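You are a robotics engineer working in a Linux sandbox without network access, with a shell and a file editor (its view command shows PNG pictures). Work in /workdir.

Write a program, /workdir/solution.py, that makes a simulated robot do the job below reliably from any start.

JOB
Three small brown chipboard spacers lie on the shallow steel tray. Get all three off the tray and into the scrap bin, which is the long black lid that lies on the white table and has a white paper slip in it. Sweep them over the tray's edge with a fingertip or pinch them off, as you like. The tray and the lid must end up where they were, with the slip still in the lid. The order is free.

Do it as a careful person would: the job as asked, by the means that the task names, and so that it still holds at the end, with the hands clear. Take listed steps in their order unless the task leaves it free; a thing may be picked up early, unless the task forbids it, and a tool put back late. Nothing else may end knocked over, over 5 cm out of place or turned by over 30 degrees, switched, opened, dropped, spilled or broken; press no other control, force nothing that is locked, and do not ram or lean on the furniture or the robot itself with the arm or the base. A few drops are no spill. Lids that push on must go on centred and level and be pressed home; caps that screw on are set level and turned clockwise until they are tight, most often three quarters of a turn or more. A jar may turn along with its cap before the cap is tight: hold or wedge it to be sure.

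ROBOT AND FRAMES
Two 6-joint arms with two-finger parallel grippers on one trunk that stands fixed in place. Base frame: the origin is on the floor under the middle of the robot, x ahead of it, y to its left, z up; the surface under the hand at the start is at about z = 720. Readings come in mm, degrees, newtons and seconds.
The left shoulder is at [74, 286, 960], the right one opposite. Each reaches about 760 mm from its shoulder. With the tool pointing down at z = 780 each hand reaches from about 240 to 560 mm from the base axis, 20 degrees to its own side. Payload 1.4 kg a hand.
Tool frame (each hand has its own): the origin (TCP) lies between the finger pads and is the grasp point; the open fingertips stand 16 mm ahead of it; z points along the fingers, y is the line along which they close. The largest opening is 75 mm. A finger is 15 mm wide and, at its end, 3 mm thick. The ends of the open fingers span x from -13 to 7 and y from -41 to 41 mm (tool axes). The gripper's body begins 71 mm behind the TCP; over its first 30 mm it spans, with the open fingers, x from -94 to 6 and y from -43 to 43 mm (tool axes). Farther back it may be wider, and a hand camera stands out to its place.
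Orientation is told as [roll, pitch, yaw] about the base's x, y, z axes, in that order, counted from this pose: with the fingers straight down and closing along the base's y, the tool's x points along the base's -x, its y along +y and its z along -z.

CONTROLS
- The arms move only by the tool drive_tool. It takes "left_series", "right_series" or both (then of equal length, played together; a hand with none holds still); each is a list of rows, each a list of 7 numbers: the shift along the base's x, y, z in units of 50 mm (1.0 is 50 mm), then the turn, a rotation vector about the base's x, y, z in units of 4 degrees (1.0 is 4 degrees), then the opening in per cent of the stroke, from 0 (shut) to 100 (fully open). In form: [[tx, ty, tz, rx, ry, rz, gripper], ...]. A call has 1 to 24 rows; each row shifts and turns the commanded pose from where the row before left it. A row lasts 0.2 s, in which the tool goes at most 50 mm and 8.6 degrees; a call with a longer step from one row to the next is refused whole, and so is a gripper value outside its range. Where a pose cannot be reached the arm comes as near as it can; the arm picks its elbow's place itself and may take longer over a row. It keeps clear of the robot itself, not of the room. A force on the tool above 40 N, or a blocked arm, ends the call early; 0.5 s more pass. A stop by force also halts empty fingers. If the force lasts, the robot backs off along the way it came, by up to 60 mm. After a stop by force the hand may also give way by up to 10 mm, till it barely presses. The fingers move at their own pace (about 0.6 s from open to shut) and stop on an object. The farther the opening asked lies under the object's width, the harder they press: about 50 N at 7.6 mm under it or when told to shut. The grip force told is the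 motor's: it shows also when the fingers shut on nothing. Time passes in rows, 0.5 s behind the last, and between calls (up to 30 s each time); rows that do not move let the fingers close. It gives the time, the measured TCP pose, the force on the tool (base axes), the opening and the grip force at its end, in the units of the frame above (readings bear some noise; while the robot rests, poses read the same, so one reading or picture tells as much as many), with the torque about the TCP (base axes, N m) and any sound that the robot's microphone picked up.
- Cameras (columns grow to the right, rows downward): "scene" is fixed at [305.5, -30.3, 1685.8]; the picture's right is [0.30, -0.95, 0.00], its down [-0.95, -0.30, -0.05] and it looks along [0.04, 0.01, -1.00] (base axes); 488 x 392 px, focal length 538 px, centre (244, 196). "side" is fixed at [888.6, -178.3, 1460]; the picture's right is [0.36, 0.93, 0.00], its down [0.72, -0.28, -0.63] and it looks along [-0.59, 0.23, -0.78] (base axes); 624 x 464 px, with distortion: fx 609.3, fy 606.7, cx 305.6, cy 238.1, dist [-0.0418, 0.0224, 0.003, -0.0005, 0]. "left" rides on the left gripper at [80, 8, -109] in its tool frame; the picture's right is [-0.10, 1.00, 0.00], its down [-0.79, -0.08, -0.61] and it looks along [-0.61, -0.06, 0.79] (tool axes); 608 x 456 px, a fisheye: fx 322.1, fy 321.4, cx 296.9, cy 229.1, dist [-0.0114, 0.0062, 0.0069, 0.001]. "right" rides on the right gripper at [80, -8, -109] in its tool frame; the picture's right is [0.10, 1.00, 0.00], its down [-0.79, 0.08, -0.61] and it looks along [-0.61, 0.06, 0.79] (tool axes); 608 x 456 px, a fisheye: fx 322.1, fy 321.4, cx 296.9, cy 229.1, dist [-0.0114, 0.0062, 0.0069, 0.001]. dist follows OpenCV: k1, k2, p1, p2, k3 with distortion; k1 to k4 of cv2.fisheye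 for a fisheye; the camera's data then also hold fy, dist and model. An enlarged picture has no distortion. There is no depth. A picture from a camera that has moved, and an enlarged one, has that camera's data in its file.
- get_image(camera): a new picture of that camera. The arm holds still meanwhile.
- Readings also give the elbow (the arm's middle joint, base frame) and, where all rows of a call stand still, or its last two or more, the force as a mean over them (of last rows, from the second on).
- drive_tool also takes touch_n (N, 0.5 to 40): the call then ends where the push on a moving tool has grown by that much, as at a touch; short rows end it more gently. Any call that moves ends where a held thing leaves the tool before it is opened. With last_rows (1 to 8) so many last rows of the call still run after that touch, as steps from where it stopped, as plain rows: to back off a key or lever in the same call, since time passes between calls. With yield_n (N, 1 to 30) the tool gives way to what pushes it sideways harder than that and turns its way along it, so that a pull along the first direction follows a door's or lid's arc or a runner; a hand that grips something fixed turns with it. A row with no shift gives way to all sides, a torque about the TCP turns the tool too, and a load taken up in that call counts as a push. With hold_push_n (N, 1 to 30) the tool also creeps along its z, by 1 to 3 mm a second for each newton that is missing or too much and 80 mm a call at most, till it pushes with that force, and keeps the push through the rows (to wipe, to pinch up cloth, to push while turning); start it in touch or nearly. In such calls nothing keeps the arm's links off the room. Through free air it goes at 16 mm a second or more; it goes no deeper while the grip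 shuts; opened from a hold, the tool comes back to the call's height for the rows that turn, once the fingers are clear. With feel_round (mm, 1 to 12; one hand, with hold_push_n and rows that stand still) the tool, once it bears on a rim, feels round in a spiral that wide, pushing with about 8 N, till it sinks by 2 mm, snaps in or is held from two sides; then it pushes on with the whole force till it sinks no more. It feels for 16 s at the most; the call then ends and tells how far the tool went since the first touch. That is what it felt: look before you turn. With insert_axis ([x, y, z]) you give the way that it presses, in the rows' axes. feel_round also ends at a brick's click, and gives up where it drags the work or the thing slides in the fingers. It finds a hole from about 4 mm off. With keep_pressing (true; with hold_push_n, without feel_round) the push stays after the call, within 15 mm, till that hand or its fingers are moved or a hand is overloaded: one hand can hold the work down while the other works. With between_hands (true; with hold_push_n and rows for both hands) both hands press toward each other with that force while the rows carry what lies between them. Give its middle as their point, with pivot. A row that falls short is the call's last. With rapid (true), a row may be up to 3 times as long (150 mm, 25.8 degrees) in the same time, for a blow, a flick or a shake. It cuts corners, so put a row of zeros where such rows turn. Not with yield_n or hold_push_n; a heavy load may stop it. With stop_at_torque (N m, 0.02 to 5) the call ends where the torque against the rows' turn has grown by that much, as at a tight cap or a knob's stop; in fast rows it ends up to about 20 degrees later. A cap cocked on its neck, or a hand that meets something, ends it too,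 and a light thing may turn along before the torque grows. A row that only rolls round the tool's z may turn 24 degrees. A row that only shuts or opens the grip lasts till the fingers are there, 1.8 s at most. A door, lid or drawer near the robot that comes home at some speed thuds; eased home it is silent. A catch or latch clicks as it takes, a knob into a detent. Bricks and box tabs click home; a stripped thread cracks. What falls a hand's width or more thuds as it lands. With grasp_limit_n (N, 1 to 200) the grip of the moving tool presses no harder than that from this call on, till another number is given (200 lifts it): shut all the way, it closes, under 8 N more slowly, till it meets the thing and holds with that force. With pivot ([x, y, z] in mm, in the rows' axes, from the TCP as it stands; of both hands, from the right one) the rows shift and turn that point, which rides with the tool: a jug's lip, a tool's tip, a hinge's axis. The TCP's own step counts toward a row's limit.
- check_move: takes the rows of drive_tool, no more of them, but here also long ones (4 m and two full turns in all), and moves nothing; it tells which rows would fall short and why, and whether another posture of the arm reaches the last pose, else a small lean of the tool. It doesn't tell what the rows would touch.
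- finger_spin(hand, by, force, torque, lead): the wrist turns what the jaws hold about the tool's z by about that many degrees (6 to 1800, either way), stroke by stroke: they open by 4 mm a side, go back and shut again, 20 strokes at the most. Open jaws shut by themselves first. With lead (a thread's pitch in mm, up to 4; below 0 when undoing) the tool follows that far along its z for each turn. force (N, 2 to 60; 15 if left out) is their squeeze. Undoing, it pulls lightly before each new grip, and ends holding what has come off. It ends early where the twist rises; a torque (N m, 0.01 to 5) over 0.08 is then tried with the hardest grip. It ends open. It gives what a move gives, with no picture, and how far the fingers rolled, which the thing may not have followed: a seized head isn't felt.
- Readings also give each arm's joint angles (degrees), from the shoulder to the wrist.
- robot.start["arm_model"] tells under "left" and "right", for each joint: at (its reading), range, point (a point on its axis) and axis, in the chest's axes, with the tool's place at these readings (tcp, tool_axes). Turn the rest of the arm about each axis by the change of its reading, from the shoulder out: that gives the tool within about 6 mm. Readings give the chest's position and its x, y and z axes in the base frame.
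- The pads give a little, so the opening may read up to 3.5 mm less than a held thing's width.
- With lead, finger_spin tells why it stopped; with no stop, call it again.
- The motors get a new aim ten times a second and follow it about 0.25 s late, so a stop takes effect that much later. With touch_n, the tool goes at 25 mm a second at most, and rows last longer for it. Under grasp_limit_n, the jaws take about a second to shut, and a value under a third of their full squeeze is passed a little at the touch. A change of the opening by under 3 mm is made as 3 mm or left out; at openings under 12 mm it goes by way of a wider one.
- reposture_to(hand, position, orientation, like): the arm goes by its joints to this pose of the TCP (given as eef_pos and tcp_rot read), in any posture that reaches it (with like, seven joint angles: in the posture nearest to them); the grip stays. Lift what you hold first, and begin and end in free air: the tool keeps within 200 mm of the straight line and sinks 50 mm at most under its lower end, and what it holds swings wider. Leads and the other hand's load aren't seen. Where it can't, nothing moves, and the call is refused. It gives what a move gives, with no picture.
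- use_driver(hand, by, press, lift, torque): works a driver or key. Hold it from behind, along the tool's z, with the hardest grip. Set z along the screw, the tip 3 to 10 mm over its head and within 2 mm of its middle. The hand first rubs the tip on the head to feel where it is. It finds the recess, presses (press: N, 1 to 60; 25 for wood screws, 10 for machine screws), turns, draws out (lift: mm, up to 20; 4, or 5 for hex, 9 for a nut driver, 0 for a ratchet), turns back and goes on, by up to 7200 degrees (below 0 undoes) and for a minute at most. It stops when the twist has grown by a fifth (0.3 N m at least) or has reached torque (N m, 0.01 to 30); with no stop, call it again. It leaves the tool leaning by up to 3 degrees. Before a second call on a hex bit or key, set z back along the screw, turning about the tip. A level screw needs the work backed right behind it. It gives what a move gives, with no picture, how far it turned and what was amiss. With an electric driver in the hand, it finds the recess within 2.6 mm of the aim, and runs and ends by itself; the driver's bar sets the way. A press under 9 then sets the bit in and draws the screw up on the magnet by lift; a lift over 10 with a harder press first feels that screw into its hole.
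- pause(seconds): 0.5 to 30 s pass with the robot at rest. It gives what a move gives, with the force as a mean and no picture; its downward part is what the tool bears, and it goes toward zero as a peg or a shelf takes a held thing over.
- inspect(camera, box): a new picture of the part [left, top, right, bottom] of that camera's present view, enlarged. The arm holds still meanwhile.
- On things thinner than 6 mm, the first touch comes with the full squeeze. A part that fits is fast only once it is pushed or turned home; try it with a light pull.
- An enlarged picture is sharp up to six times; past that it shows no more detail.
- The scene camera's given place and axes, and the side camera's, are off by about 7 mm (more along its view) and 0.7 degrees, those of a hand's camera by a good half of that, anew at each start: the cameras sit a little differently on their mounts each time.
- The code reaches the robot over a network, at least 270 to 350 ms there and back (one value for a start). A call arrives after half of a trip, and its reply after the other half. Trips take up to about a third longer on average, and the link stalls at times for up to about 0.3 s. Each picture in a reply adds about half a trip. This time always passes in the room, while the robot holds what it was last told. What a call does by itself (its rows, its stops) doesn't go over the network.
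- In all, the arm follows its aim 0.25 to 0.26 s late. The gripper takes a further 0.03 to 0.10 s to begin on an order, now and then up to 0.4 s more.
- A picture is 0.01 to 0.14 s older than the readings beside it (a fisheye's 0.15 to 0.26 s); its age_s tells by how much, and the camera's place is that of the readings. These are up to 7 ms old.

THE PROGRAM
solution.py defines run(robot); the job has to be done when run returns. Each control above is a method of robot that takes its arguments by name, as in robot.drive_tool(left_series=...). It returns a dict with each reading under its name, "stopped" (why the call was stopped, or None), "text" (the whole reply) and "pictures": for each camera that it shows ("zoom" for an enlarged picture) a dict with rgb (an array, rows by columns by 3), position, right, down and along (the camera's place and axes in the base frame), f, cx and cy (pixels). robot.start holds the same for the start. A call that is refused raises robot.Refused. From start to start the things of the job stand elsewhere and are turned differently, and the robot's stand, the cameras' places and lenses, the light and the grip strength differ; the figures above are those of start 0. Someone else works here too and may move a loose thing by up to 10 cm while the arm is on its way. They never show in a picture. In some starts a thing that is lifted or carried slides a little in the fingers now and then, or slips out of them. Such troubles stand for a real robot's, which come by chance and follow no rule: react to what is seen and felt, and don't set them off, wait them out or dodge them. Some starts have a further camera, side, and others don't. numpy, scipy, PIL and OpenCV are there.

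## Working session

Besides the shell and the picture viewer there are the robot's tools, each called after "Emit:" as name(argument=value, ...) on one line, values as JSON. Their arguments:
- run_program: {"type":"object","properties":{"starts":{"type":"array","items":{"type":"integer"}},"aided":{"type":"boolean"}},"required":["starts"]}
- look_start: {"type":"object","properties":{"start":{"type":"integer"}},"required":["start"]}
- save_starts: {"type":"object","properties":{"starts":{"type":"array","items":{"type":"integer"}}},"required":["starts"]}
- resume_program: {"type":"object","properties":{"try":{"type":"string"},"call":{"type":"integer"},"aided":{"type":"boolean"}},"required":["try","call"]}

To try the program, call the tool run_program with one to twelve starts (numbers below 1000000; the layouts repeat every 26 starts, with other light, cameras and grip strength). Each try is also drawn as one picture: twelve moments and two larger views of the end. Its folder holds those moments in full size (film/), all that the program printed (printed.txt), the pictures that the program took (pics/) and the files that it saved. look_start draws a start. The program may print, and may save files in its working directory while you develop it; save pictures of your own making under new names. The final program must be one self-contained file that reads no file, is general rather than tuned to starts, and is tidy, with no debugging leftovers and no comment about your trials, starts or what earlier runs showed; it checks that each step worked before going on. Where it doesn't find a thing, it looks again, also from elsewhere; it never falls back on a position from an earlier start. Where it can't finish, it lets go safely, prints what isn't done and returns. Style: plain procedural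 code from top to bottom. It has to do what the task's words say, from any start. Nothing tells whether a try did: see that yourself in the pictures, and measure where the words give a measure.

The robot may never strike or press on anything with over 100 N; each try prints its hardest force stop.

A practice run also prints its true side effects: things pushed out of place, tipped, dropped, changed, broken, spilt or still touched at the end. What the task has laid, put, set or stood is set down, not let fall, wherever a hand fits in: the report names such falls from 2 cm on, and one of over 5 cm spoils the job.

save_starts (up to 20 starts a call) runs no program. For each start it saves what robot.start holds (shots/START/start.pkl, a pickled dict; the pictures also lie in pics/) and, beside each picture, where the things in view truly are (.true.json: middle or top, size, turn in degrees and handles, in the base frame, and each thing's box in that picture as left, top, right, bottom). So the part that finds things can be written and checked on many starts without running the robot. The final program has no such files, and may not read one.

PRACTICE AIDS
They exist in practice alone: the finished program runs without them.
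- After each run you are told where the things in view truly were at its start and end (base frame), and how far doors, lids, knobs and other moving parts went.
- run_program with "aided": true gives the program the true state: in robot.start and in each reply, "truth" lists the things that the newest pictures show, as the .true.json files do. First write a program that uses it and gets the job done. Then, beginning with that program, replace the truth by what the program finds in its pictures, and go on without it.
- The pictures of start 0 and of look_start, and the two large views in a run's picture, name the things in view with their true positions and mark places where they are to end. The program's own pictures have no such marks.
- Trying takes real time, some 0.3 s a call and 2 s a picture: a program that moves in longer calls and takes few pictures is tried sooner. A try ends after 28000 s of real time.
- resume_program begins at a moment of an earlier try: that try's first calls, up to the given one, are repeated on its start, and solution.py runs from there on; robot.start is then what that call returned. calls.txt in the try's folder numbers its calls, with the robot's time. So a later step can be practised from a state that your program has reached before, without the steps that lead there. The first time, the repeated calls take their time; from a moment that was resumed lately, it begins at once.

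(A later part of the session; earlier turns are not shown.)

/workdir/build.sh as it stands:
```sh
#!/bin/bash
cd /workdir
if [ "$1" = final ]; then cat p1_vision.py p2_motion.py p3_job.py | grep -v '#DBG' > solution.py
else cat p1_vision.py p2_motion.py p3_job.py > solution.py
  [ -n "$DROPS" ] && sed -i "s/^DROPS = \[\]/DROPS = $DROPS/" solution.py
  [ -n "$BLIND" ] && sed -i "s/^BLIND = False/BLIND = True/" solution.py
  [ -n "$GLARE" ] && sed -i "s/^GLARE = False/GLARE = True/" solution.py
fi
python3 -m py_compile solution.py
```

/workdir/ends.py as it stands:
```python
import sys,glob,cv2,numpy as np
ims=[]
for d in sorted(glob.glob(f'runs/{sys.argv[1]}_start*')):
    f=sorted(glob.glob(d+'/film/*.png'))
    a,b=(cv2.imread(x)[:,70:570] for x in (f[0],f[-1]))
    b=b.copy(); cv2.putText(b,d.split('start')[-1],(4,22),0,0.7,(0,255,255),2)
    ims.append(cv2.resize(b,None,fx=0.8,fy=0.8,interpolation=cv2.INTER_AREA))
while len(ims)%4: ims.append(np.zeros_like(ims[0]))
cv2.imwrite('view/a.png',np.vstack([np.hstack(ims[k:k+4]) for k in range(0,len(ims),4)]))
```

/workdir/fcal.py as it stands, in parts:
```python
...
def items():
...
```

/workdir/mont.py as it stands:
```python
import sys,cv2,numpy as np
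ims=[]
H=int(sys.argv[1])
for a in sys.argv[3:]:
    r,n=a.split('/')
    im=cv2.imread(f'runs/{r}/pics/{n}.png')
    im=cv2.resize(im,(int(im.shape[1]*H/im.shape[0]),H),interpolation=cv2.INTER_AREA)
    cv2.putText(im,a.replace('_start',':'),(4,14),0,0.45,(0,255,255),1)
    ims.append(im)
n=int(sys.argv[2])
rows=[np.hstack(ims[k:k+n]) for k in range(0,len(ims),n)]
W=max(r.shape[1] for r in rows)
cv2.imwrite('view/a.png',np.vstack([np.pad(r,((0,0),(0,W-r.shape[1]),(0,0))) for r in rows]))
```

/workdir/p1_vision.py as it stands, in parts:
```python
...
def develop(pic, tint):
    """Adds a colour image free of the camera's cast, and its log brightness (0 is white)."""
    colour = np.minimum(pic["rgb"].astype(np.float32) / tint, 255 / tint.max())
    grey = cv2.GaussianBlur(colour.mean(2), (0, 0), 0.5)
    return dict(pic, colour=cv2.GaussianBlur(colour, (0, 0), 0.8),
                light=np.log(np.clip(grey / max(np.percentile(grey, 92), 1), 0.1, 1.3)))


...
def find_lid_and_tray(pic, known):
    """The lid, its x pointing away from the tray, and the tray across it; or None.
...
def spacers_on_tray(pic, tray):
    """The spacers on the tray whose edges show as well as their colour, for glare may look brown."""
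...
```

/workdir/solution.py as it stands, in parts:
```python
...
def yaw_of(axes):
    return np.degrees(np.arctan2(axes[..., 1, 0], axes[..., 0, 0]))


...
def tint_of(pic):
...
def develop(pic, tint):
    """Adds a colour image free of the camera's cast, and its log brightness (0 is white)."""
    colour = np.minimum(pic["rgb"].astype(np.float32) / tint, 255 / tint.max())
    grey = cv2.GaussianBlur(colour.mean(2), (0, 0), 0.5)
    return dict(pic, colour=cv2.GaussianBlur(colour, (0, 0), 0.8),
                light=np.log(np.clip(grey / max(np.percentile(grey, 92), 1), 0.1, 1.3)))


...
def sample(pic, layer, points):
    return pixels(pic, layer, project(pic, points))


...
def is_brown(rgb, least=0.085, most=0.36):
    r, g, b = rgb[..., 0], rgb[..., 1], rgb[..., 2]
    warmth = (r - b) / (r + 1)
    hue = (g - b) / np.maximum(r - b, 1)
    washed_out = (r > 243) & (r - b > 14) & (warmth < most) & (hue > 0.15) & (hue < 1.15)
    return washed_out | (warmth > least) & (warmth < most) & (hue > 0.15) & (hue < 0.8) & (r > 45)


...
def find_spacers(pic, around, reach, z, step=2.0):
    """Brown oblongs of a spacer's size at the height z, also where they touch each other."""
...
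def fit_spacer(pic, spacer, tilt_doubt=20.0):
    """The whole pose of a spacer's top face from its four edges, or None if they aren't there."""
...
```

Emit:
run_program(starts=[70025,70026,70027,70028,70029,70030,70031,70032,70033,70034,70035,70036], aided=false)

```text
start 70025: the program ran to its end; ended at 164 s after 91 calls; force stops 0; side effects: none; picture: runs/028_start70025/film.png
truly, at the start (base frame, mm): chipboard offcut middle [398.0, -57.0, 782.0], turned 168.0 degrees; long black lid middle [377.0, 127.0, 748.0], turned 168.0 degrees; chipboard offcut middle [340.0, -44.0, 782.0], turned 168.0 degrees; chipboard offcut middle [281.0, -31.0, 782.0], turned 168.0 degrees; white paper slip middle [341.0, 199.0, 725.0], its own corners [[375.0, 238.0, 724.0], [326.0, 248.0, 724.0], [307.0, 160.0, 724.0], [356.0, 150.0, 724.0]], 100% lying open; steel glue dish middle [340.0, -44.0, 783.0], turned 78.0 degrees; empty tape core middle [501.0, -220.0, 729.0], turned 90.0 degrees
truly, at the end (base frame, mm): chipboard offcut middle [414.0, 244.0, 726.0], turned 166.0 degrees; long black lid middle [377.0, 127.0, 748.0], turned 168.0 degrees; chipboard offcut middle [344.0, 56.0, 726.0], turned 166.0 degrees; chipboard offcut middle [390.0, 156.0, 726.0], turned 166.0 degrees; white paper slip middle [341.0, 199.0, 725.0], its own corners [[375.0, 238.0, 724.0], [326.0, 248.0, 724.0], [307.0, 160.0, 724.0], [356.0, 150.0, 724.0]], 100% lying open
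All spacers are in the lid.

start 70026: the program ran to its end; ended at 162 s after 91 calls; force stops 0; side effects: none; picture: runs/028_start70026/film.png
truly, at the start (base frame, mm): chipboard offcut middle [328.0, 311.0, 782.0], turned 8.0 degrees; long black lid middle [412.0, 147.0, 748.0], turned 8.0 degrees; chipboard offcut middle [387.0, 320.0, 782.0], turned 8.0 degrees; chipboard offcut middle [446.0, 329.0, 782.0], turned 8.0 degrees; steel glue dish middle [387.0, 320.0, 783.0], turned -82.0 degrees; white paper slip middle [471.0, 92.0, 725.0], its own corners [[453.0, 44.0, 724.0], [502.0, 51.0, 724.0], [489.0, 140.0, 724.0], [440.0, 133.0, 724.0]], 100% lying open; empty tape core middle [450.0, -169.0, 729.0], turned 90.0 degrees
truly, at the end (base frame, mm): chipboard offcut middle [399.0, 150.0, 726.0], turned 9.0 degrees; long black lid middle [412.0, 147.0, 748.0], turned 8.0 degrees; chipboard offcut middle [388.0, 227.0, 726.0], turned 8.0 degrees; chipboard offcut middle [414.0, 62.0, 726.0], turned 8.0 degrees; steel glue dish middle [392.0, 322.0, 783.0], turned -82.0 degrees
All spacers are in the lid.

start 70027: the program ran to its end; ended at 174 s after 95 calls; force stops 0; side effects: none; picture: runs/028_start70027/film.png
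truly, at the start (base frame, mm): chipboard offcut middle [339.0, -95.0, 782.0], turned 116.0 degrees; long black lid middle [470.0, 36.0, 748.0], turned 116.0 degrees; chipboard offcut middle [313.0, -41.0, 782.0], turned 116.0 degrees; chipboard offcut middle [287.0, 13.0, 782.0], turned 116.0 degrees; steel glue dish middle [313.0, -41.0, 783.0], turned 26.0 degrees; white paper slip middle [504.0, 109.0, 725.0], its own corners [[555.0, 106.0, 724.0], [533.0, 151.0, 724.0], [453.0, 112.0, 724.0], [474.0, 67.0, 724.0]], 100% lying open; empty tape core middle [450.0, -338.0, 729.0], turned 90.0 degrees
truly, at the end (base frame, mm): chipboard offcut middle [417.0, -12.0, 726.0], turned 115.0 degrees; long black lid middle [470.0, 36.0, 748.0], turned 116.0 degrees; chipboard offcut middle [397.0, 23.0, 726.0], turned 115.0 degrees; chipboard offcut middle [491.0, 26.0, 726.0], turned 160.0 degrees; empty tape core middle [450.0, -338.0, 729.0], turned 90.0 degrees
All spacers are in the lid.

start 70028: the program ran to its end; ended at 161 s after 93 calls; force stops 0; side effects: none; picture: runs/028_start70028/film.png
truly, at the start (base frame, mm): chipboard offcut middle [493.0, -87.0, 782.0], turned -176.0 degrees; long black lid middle [419.0, 83.0, 748.0], turned -175.0 degrees; chipboard offcut middle [433.0, -91.0, 782.0], turned -176.0 degrees; chipboard offcut middle [373.0, -96.0, 782.0], turned -176.0 degrees; white paper slip middle [364.0, 141.0, 725.0], its own corners [[385.0, 188.0, 724.0], [335.0, 184.0, 724.0], [342.0, 95.0, 724.0], [392.0, 98.0, 724.0]], 100% lying open; steel glue dish middle [433.0, -91.0, 783.0], turned 95.0 degrees; empty tape core middle [349.0, -220.0, 729.0], turned 90.0 degrees
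truly, at the end (base frame, mm): chipboard offcut middle [450.0, 4.0, 726.0], turned -175.0 degrees; long black lid middle [419.0, 83.0, 748.0], turned -175.0 degrees; chipboard offcut middle [405.0, 14.0, 726.0], turned -180.0 degrees; chipboard offcut middle [427.0, 103.0, 726.0], turned -176.0 degrees; empty tape core middle [349.0, -220.0, 729.0], turned 90.0 degrees
All spacers are in the lid.

start 70029: the program ran to its end; ended at 170 s after 92 calls; force stops 0; side effects: none; picture: runs/028_start70029/film.png
truly, at the start (base frame, mm): chipboard offcut middle [429.0, -87.0, 782.0], turned 107.0 degrees; long black lid middle [578.0, 22.0, 748.0], turned 107.0 degrees; chipboard offcut middle [411.0, -29.0, 782.0], turned 107.0 degrees; chipboard offcut middle [393.0, 28.0, 782.0], turned 107.0 degrees; steel glue dish middle [411.0, -29.0, 783.0], turned 17.0 degrees; empty tape core middle [450.0, -277.0, 729.0], turned 90.0 degrees; white paper slip middle [623.0, 89.0, 725.0], its own corners [[673.0, 79.0, 724.0], [658.0, 126.0, 724.0], [572.0, 100.0, 724.0], [587.0, 52.0, 724.0]], 100% lying open
truly, at the end (base frame, mm): chipboard offcut middle [582.0, 13.0, 726.0], turned 107.0 degrees; long black lid middle [578.0, 22.0, 748.0], turned 107.0 degrees; chipboard offcut middle [492.0, 25.0, 726.0], turned 107.0 degrees; chipboard offcut middle [507.0, -12.0, 726.0], turned 107.0 degrees; empty tape core middle [450.0, -277.0, 729.0], turned 90.0 degrees
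All spacers are in the lid.

start 70030: the program ran to its end; ended at 177 s after 95 calls; force stops 0; side effects: none; picture: runs/028_start70030/film.png
truly, at the start (base frame, mm): chipboard offcut middle [320.0, -101.0, 782.0], turned 116.0 degrees; long black lid middle [452.0, 28.0, 748.0], turned 116.0 degrees; chipboard offcut middle [294.0, -47.0, 782.0], turned 116.0 degrees; chipboard offcut middle [269.0, 7.0, 782.0], turned 116.0 degrees; steel glue dish middle [294.0, -47.0, 783.0], turned 26.0 degrees; empty tape core middle [322.0, -270.0, 729.0], turned 90.0 degrees; white paper slip middle [487.0, 101.0, 725.0], its own corners [[538.0, 98.0, 724.0], [516.0, 143.0, 724.0], [435.0, 104.0, 724.0], [457.0, 59.0, 724.0]], 100% lying open
truly, at the end (base frame, mm): chipboard offcut middle [390.0, -21.0, 726.0], turned 115.0 degrees; long black lid middle [452.0, 28.0, 748.0], turned 116.0 degrees; chipboard offcut middle [374.0, 19.0, 726.0], turned 114.0 degrees; chipboard offcut middle [461.0, 21.0, 726.0], turned 115.0 degrees; empty tape core middle [322.0, -270.0, 729.0], turned 90.0 degrees
All spacers are in the lid.

start 70031: the program ran to its end; ended at 153 s after 91 calls; force stops 0; side effects: none; picture: runs/028_start70031/film.png
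truly, at the start (base frame, mm): chipboard offcut middle [505.0, 383.0, 782.0], turned -46.0 degrees; long black lid middle [422.0, 218.0, 748.0], turned -46.0 degrees; chipboard offcut middle [547.0, 340.0, 782.0], turned -46.0 degrees; chipboard offcut middle [589.0, 297.0, 782.0], turned -46.0 degrees; white paper slip middle [413.0, 138.0, 725.0], its own corners [[363.0, 124.0, 724.0], [398.0, 89.0, 724.0], [462.0, 152.0, 724.0], [428.0, 187.0, 724.0]], 100% lying open; empty tape core middle [450.0, -167.0, 729.0], turned 90.0 degrees; steel glue dish middle [547.0, 340.0, 783.0], turned -136.0 degrees
truly, at the end (base frame, mm): chipboard offcut middle [375.0, 190.0, 726.0], turned -48.0 degrees; long black lid middle [422.0, 217.0, 748.0], turned -45.0 degrees; chipboard offcut middle [437.0, 247.0, 726.0], turned -48.0 degrees; chipboard offcut middle [317.0, 132.0, 726.0], turned -47.0 degrees; steel glue dish middle [551.0, 340.0, 783.0], turned -136.0 degrees
All spacers are in the lid.

start 70032: the program ran to its end; ended at 163 s after 93 calls; force stops 0; side effects: none; picture: runs/028_start70032/film.png
truly, at the start (base frame, mm): chipboard offcut middle [323.0, 84.0, 782.0], turned 77.0 degrees; long black lid middle [507.0, 105.0, 748.0], turned 78.0 degrees; chipboard offcut middle [336.0, 143.0, 782.0], turned 77.0 degrees; chipboard offcut middle [349.0, 201.0, 782.0], turned 77.0 degrees; steel glue dish middle [336.0, 143.0, 783.0], turned -12.0 degrees; empty tape core middle [487.0, -220.0, 729.0], turned 90.0 degrees; white paper slip middle [579.0, 141.0, 725.0], its own corners [[618.0, 107.0, 724.0], [628.0, 156.0, 724.0], [541.0, 175.0, 724.0], [530.0, 126.0, 724.0]], 100% lying open
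truly, at the end (base frame, mm): chipboard offcut middle [431.0, 146.0, 726.0], turned 78.0 degrees; long black lid middle [507.0, 105.0, 748.0], turned 78.0 degrees; chipboard offcut middle [434.0, 112.0, 726.0], turned 77.0 degrees; chipboard offcut middle [518.0, 85.0, 726.0], turned 78.0 degrees; steel glue dish middle [334.0, 145.0, 783.0], turned -13.0 degrees
All spacers are in the lid.

start 70033: the program ran to its end; ended at 160 s after 95 calls; force stops 0; side effects: none; picture: runs/028_start70033/film.png
truly, at the start (base frame, mm): chipboard offcut middle [265.0, 60.0, 782.0], turned 86.0 degrees; long black lid middle [443.0, 109.0, 748.0], turned 86.0 degrees; chipboard offcut middle [269.0, 120.0, 782.0], turned 86.0 degrees; chipboard offcut middle [273.0, 180.0, 782.0], turned 86.0 degrees; steel glue dish middle [269.0, 120.0, 783.0], turned -4.0 degrees; empty tape core middle [304.0, -270.0, 729.0], turned 90.0 degrees; white paper slip middle [509.0, 156.0, 725.0], its own corners [[552.0, 128.0, 724.0], [555.0, 178.0, 724.0], [465.0, 183.0, 724.0], [462.0, 134.0, 724.0]], 100% lying open
truly, at the end (base frame, mm): chipboard offcut middle [452.0, 99.0, 726.0], turned 87.0 degrees; long black lid middle [443.0, 109.0, 748.0], turned 86.0 degrees; chipboard offcut middle [367.0, 103.0, 726.0], turned 85.0 degrees; chipboard offcut middle [535.0, 82.0, 726.0], turned 86.0 degrees; empty tape core middle [304.0, -270.0, 729.0], turned 90.0 degrees; steel glue dish middle [267.0, 120.0, 783.0], turned -4.0 degrees
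All spacers are in the lid.

start 70034: the program ran to its end; ended at 167 s after 92 calls; force stops 0; side effects: none; picture: runs/028_start70034/film.png
truly, at the start (base frame, mm): chipboard offcut middle [384.0, -156.0, 782.0], turned 131.0 degrees; long black lid middle [478.0, 3.0, 748.0], turned 131.0 degrees; chipboard offcut middle [345.0, -111.0, 782.0], turned 131.0 degrees; chipboard offcut middle [306.0, -65.0, 782.0], turned 131.0 degrees; steel glue dish middle [345.0, -111.0, 783.0], turned 41.0 degrees; white paper slip middle [492.0, 82.0, 725.0], its own corners [[543.0, 93.0, 724.0], [510.0, 130.0, 724.0], [442.0, 72.0, 724.0], [475.0, 34.0, 724.0]], 100% lying open; empty tape core middle [450.0, -416.0, 729.0], turned 90.0 degrees
truly, at the end (base frame, mm): chipboard offcut middle [444.0, -61.0, 726.0], turned 132.0 degrees; long black lid middle [478.0, 3.0, 748.0], turned 131.0 degrees; chipboard offcut middle [418.0, -25.0, 726.0], turned 131.0 degrees; chipboard offcut middle [498.0, 10.0, 726.0], turned 131.0 degrees; empty tape core middle [450.0, -416.0, 729.0], turned 90.0 degrees; steel glue dish middle [344.0, -112.0, 783.0], turned 40.0 degrees
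A spacer has slipped out of the fingers.
That move didn't work: looking again.
All spacers are in the lid.

start 70035: the program ran to its end; ended at 167 s after 96 calls; force stops 0; side effects: none; picture: runs/028_start70035/film.png
truly, at the start (base frame, mm): chipboard offcut middle [460.0, -183.0, 782.0], turned -176.0 degrees; long black lid middle [387.0, -13.0, 748.0], turned -176.0 degrees; chipboard offcut middle [400.0, -187.0, 782.0], turned -176.0 degrees; chipboard offcut middle [340.0, -192.0, 782.0], turned -176.0 degrees; steel glue dish middle [400.0, -187.0, 783.0], turned 94.0 degrees; white paper slip middle [332.0, 46.0, 725.0], its own corners [[353.0, 92.0, 724.0], [303.0, 89.0, 724.0], [310.0, -1.0, 724.0], [360.0, 3.0, 724.0]], 100% lying open; empty tape core middle [500.0, -369.0, 729.0], turned 90.0 degrees
truly, at the end (base frame, mm): chipboard offcut middle [404.0, 92.0, 726.0], turned -176.0 degrees; long black lid middle [387.0, -13.0, 748.0], turned -176.0 degrees; chipboard offcut middle [380.0, -82.0, 726.0], turned -176.0 degrees; chipboard offcut middle [398.0, 3.0, 726.0], turned -176.0 degrees; steel glue dish middle [403.0, -188.0, 783.0], turned 94.0 degrees; empty tape core middle [500.0, -369.0, 729.0], turned 90.0 degrees
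All spacers are in the lid.

start 70036: the program ran to its end; ended at 161 s after 92 calls; force stops 0; side effects: none; picture: runs/028_start70036/film.png
truly, at the start (base frame, mm): chipboard offcut middle [267.0, -280.0, 782.0], turned 97.0 degrees; long black lid middle [433.0, -198.0, 748.0], turned 97.0 degrees; chipboard offcut middle [260.0, -221.0, 782.0], turned 97.0 degrees; chipboard offcut middle [252.0, -161.0, 782.0], turned 97.0 degrees; steel glue dish middle [260.0, -221.0, 783.0], turned 7.0 degrees; empty tape core middle [450.0, -453.0, 729.0], turned 90.0 degrees; white paper slip middle [488.0, -140.0, 725.0], its own corners [[536.0, -159.0, 724.0], [530.0, -109.0, 724.0], [441.0, -121.0, 724.0], [447.0, -170.0, 724.0]], 100% lying open
truly, at the end (base frame, mm): chipboard offcut middle [532.0, -207.0, 726.0], turned 97.0 degrees; long black lid middle [433.0, -198.0, 748.0], turned 97.0 degrees; chipboard offcut middle [360.0, -217.0, 726.0], turned 98.0 degrees; chipboard offcut middle [445.0, -206.0, 726.0], turned 98.0 degrees; steel glue dish middle [257.0, -221.0, 783.0], turned 7.0 degrees; empty tape core middle [450.0, -453.0, 729.0], turned 90.0 degrees
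All spacers are in the lid.
```

```bash
cd /workdir && python3 mont.py 380 2 027_start70021/086_zoom 027_start70021/087_zoom 027_start70021/095_zoom 027_start70021/096_zoom && cp view/a.png view/b.png && python3 ends.py 028
```

```text
(no output)
```

View /workdir/view/a.png

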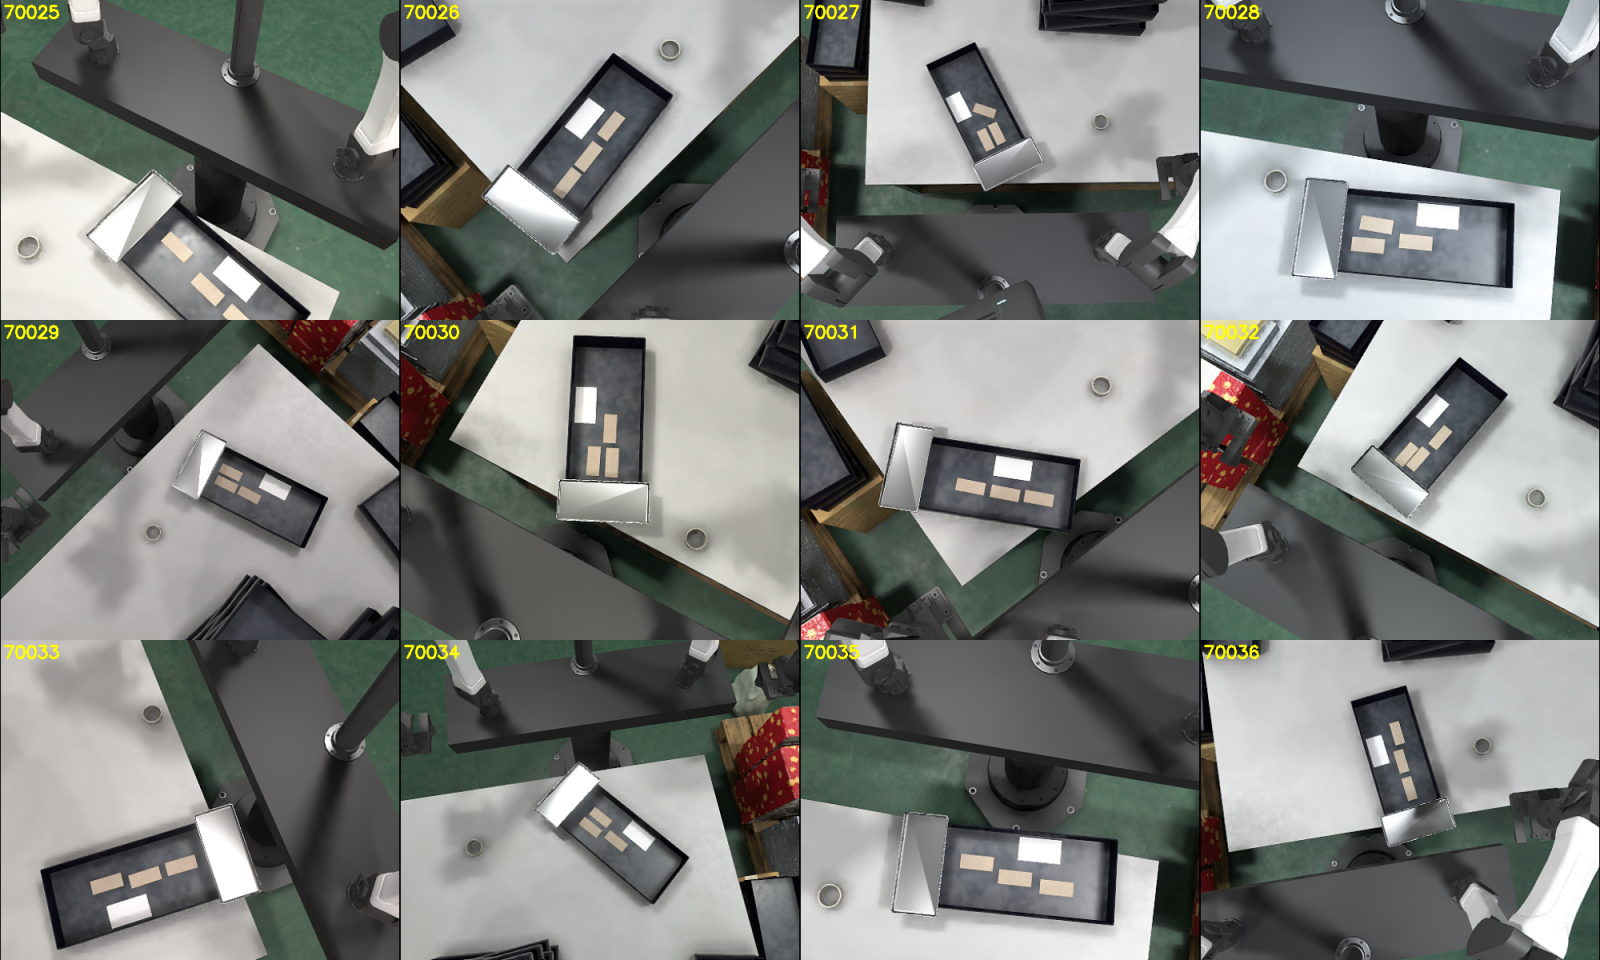

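View /workdir/view/b.png

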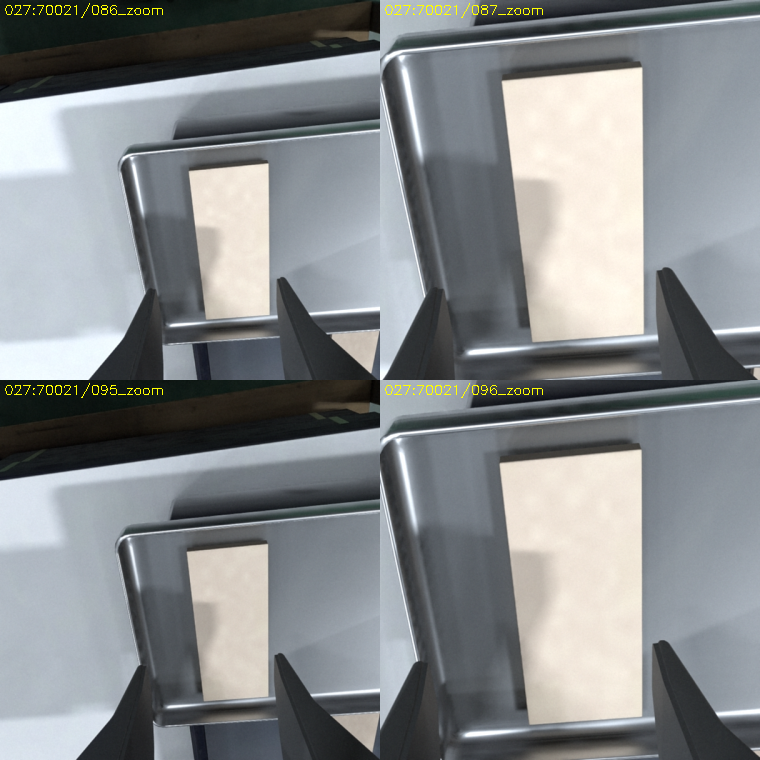

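```bash
cd /workdir && cat rp.py | head -40; cat > t_wash.py <<'E'
import json,cv2,numpy as np,sys
import solution as S
def load(run,n):
    d=json.load(open(f'runs/{run}/pics/{n}.json'))
    d={k:(np.array(v) if isinstance(v,list) else v) for k,v in d.items()}
    d['rgb']=cv2.imread(f'runs/{run}/pics/{n}.png')[...,::-1].copy()
    return d
run='027_start70021'
t=S.tint_of(load(run,'000_left')); print('tint',t)
for n in ('086_zoom','087_zoom','095_zoom','096_zoom'):
    p=S.develop(load(run,n),t)
    h,w=p['rgb'].shape[:2]
    print(n,p['rgb'].shape,p['rgb'][int(h*.6),int(w*.58)],p['colour'][int(h*.6),int(w*.58)], 'brown frac',S.is_brown(p['colour'],0.06).mean(),S.is_brown(p['colour']).mean())
    f=S.find_spacers(p,np.array([321,151,784.]),110,784.)
    print(' found',[(c.round(1),round(float(S.yaw_of(a)),1)) for c,a in f],[S.fit_spacer(p,g) is not None for g in f])
    cv2.imwrite(f'view/m_{n}.png',(S.is_brown(p['colour'],0.06)*255).astype(np.uint8))
E
python3 t_wash.py
```

```text
import json,numpy as np,cv2,importlib,sys
from PIL import Image
import solution as S
def pic(run,name):
    d=json.load(open(f'runs/{run}/pics/{name}.json'))
    for k in('position','right','down','along'): d[k]=np.array(d[k])
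    d['rgb']=np.array(Image.open(f'runs/{run}/pics/{name}.png').convert('RGB'))
    return d
def draw(p,things,size,col=(0,255,0),im=None):
    im=p['rgb'][:,:,::-1].copy() if im is None else im
    for c,a in things:
        for u in S.project(p,c+S.outline(size,2.5)[0]@a.T):
            cv2.circle(im,(int(round(u[0]*4)),int(round(u[1]*4))),3,col,-1,cv2.LINE_AA,2)
    return im
tint [0.95091164 0.9978261  1.0504202 ]
086_zoom (608, 608, 3) [231 223 210] [241.91116 222.83781 200.00842] brown frac 0.1028014629501385 0.09528112015235457
 found [] []
087_zoom (608, 608, 3) [252 241 228] [242.76001 241.51698 217.04973] brown frac 0.11588631838642659 0.09505388677285319
 found [] []
095_zoom (608, 608, 3) [211 203 191] [221.1276  202.00328 180.90213] brown frac 0.1065210569598338 0.0989330851800554
 found [] []
096_zoom (608, 608, 3) [239 230 218] [242.76001 229.77309 207.08463] brown frac 0.2849804146468144 0.26154832496537395
 found [] []
```

```bash
cd /workdir && python3 - <<'E'
s=open('p1_vision.py').read()
old='colour = np.minimum(pic["rgb"].astype(np.float32) / tint, 255 / tint.max())'
assert old in s
s=s.replace(old,'colour = np.minimum(pic["rgb"].astype(np.float32) * (tint.max() / tint), 255)')
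open('p1_vision.py','w').write(s)
E
./build.sh final && echo OK
cat > t_cmp.py <<'E'
import json,cv2,numpy as np,sys,glob,os,collections
from multiprocessing import Pool
import solution as N, final_v2 as O
cv2.setNumThreads(1)
def load(path):
    d=json.load(open(path[:-4]+'.json'))
    d={k:(np.array(v) if isinstance(v,list) else v) for k,v in d.items()}
    d['rgb']=cv2.imread(path)[...,::-1].copy()
    return d
def one(run):
    st={c:load(f'{run}/pics/000_{c}.png') for c in ('scene','side','left','right') if os.path.exists(f'{run}/pics/000_{c}.png')}
    tint={c:N.tint_of(p) for c,p in st.items()}
    out=[]; cam='scene'; files=sorted(glob.glob(run+'/pics/*.png'))
    pair=O.find_lid_and_tray(O.develop(st['scene'],tint['scene']),None)
    for i,f in enumerate(files):
        if not f.endswith('zoom.png'): continue
        p=load(f)
        if np.linalg.norm(p['position']-st['scene']['position'])<1: cam='scene'
        elif 'side' in st and np.linalg.norm(p['position']-st['side']['position'])<1: cam='side'
        else:
            hands=[(abs(j-i),g.split('_')[-1][:-4]) for j,g in enumerate(files) if g.endswith(('left.png','right.png')) and '000_' not in g]
            cam=min(hands)[1]
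        res=[]
        for M in (O,N):
            q=M.develop(p,tint[cam])
            if cam in ('scene','side'):
                res.append(len(M.spacers_on_tray(q,pair[1])) if pair else -1)
            else:
                c=q['position']+q['along']*(784-q['position'][2])/q['along'][2]
                gs=[]
                for z in (784,776,792):
                    gs=sorted(M.find_spacers(q,c,90,z),key=lambda g:np.linalg.norm(g[0]-c))
                    if gs: break
                res.append(int(bool(gs) and M.fit_spacer(q,gs[0]) is not None))
        out.append((f,cam,float(tint[cam].max()),*res))
    return out
if __name__=='__main__':
    runs=sorted(sum((glob.glob(f'runs/{r}_start*') for r in sys.argv[1:]),[]))
    with Pool(os.cpu_count()) as P: R=sum(P.map(one,runs),[])
    print('tint max percentiles',np.percentile([r[2] for r in R],[0,25,50,75,90,100]).round(3))
    print(collections.Counter((r[1] in('left','right'),r[3],r[4]) for r in R))
    for r in R:
        if r[3]!=r[4] or (r[1] in('left','right') and not r[4]): print(r)
E
nproc; OMP_NUM_THREADS=1 OPENBLAS_NUM_THREADS=1 timeout 560 python3 t_cmp.py 025 027 028 023
```

```text
OK
2
tint max percentiles [1.    1.009 1.018 1.035 1.046 1.075]
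Counter({(True, 1, 1): 462, (False, 1, 1): 50, (False, 0, 0): 50, (False, 2, 2): 49, (False, 3, 3): 47, (True, 0, 0): 9, (True, 0, 1): 1})
('runs/023_start26/pics/084_zoom.png', 'right', 1.045741319656372, 0, 0)
('runs/023_start26/pics/085_zoom.png', 'right', 1.045741319656372, 0, 0)
('runs/023_start54/pics/103_zoom.png', 'right', 1.0129870176315308, 0, 0)
('runs/023_start54/pics/108_zoom.png', 'right', 1.0129870176315308, 0, 0)
('runs/025_start70003/pics/114_zoom.png', 'left', 1.0746269226074219, 0, 0)
('runs/025_start70003/pics/120_zoom.png', 'left', 1.0746269226074219, 0, 0)
('runs/027_start70021/pics/087_zoom.png', 'left', 1.0504201650619507, 0, 1)
('runs/028_start70025/pics/084_zoom.png', 'left', 1.0054054260253906, 0, 0)
('runs/028_start70026/pics/081_zoom.png', 'left', 1.0018867254257202, 0, 0)
('runs/028_start70026/pics/082_zoom.png', 'left', 1.0018867254257202, 0, 0)
```

```bash
cd /workdir && cat > t_exp.py <<'E'
import sys,glob,os,numpy as np,cv2
from multiprocessing import Pool
import solution as N
from t_cmp import load
def one(run):
    st={c:load(f'{run}/pics/000_{c}.png') for c in ('scene','left','right')}
    tint={c:N.tint_of(p) for c,p in st.items()}
    out=[]; files=sorted(glob.glob(run+'/pics/*.png'))
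    for i,f in enumerate(files):
        if not f.endswith('zoom.png'): continue
        p=load(f)
        if p['position'][2]>1200: continue
        hands=[(abs(j-i),g.split('_')[-1][:-4]) for j,g in enumerate(files) if g.endswith(('left.png','right.png')) and '000_' not in g]
        cam=min(hands)[1]
        q=N.develop(p,tint[cam])
        c=q['position']+q['along']*(784-q['position'][2])/q['along'][2]
        for z in (784,776,792):
            gs=sorted(N.find_spacers(q,c,90,z),key=lambda g:np.linalg.norm(g[0]-c))
            if gs: break
        fit=gs and N.fit_spacer(q,gs[0])
        if not fit: continue
        u,v=np.meshgrid(np.linspace(-30,30,13),np.linspace(-12,12,7))
        pts=fit[0]+np.stack([u,v,0*u],-1)@fit[1].T
        col=np.nanmedian(N.sample(q,'colour',pts).reshape(-1,3),0)
        raw=np.nanmedian(N.sample(dict(q,raw=p['rgb'].astype(np.float32)),'raw',pts).reshape(-1,3),0)
        ok=[]
        for gain in (1.04,1.08,1.12):
            b=dict(p,rgb=np.clip(p['rgb']*gain,0,255).astype(np.uint8))
            ok.append(int(N.fit_spacer(N.develop(b,tint[cam]),fit) is not None))
        out.append((round(float(col[0]-col[2]),1),f,col.round().tolist(),raw.round().tolist(),ok))
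    return out
if __name__=='__main__':
    runs=sorted(sum((glob.glob(f'runs/{r}_start*') for r in sys.argv[1:]),[]))
    with Pool(2) as P: R=sorted(sum(P.map(one,runs),[]))
    print(len(R),'fit under gain',np.mean([r[4] for r in R],0))
    for r in R[:14]: print(r)
E
OMP_NUM_THREADS=1 OPENBLAS_NUM_THREADS=1 timeout 560 python3 t_exp.py 025 027 028 023; python3 mont.py 300 3 028_start70025/084_zoom 028_start70026/081_zoom 028_start70026/082_zoom 023_start26/084_zoom 023_start26/085_zoom 023_start54/103_zoom
```

```text
463 fit under gain [1.         0.99784017 0.99136069]
(13.5, 'runs/028_start70034/pics/089_zoom.png', [64.0, 58.0, 51.0], [62.0, 57.0, 50.0], [1, 1, 1])
(13.9, 'runs/028_start70034/pics/086_zoom.png', [68.0, 61.0, 54.0], [66.0, 61.0, 53.0], [1, 1, 1])
(14.9, 'runs/028_start70034/pics/080_zoom.png', [73.0, 66.0, 58.0], [72.0, 66.0, 58.0], [1, 1, 1])
(16.3, 'runs/027_start70017/pics/050_zoom.png', [80.0, 72.0, 63.0], [80.0, 70.0, 60.0], [1, 1, 1])
(16.5, 'runs/028_start70034/pics/081_zoom.png', [84.0, 76.0, 67.0], [82.0, 76.0, 66.0], [1, 1, 1])
(16.6, 'runs/027_start70017/pics/055_zoom.png', [81.0, 73.0, 64.0], [81.0, 72.0, 61.0], [1, 1, 1])
(17.5, 'runs/025_start70008/pics/057_zoom.png', [85.0, 76.0, 68.0], [80.0, 74.0, 67.0], [1, 1, 1])
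(17.6, 'runs/027_start70018/pics/093_zoom.png', [93.0, 84.0, 75.0], [89.0, 82.0, 75.0], [1, 1, 1])
(17.8, 'runs/027_start70018/pics/057_zoom.png', [87.0, 78.0, 70.0], [85.0, 77.0, 70.0], [1, 1, 1])
(18.1, 'runs/025_start70008/pics/053_zoom.png', [84.0, 75.0, 66.0], [79.0, 73.0, 66.0], [1, 1, 1])
(18.2, 'runs/027_start70020/pics/015_zoom.png', [93.0, 84.0, 75.0], [91.0, 84.0, 76.0], [1, 1, 1])
(18.5, 'runs/027_start70017/pics/049_zoom.png', [92.0, 83.0, 73.0], [92.0, 81.0, 69.0], [1, 1, 1])
(18.7, 'runs/027_start70018/pics/016_zoom.png', [96.0, 87.0, 77.0], [94.0, 86.0, 78.0], [1, 1, 1])
(18.7, 'runs/028_start70026/pics/015_zoom.png', [92.0, 83.0, 73.0], [91.0, 82.0, 72.0], [1, 1, 1])
```

View /workdir/view/a.png

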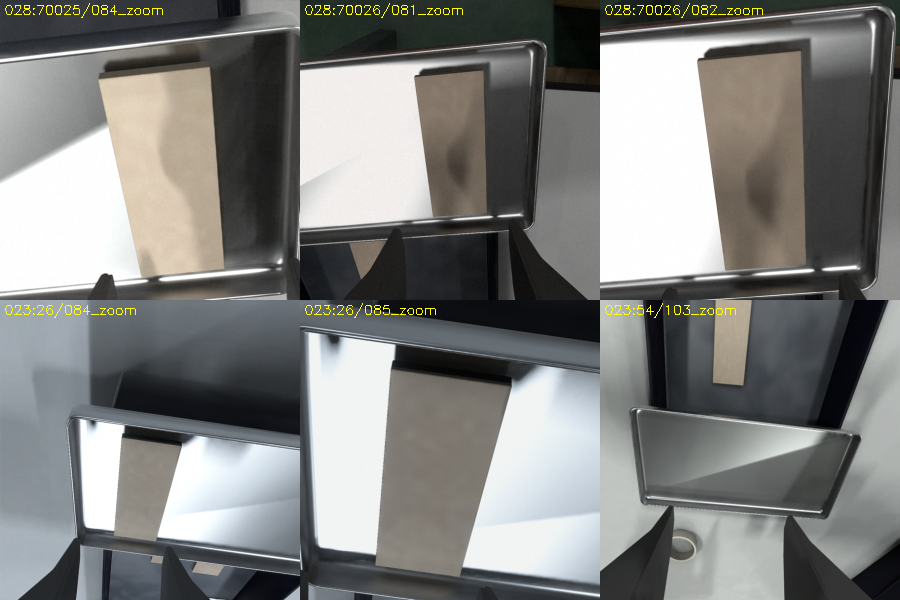

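```bash
cd /workdir && ./build.sh final && cp solution.py final_v3.py && diff final_v2.py solution.py; grep -c DBG solution.py
```

```text
143c143
<     colour = np.minimum(pic["rgb"].astype(np.float32) / tint, 255 / tint.max())
---
>     colour = np.minimum(pic["rgb"].astype(np.float32) * (tint.max() / tint), 255)
0
```

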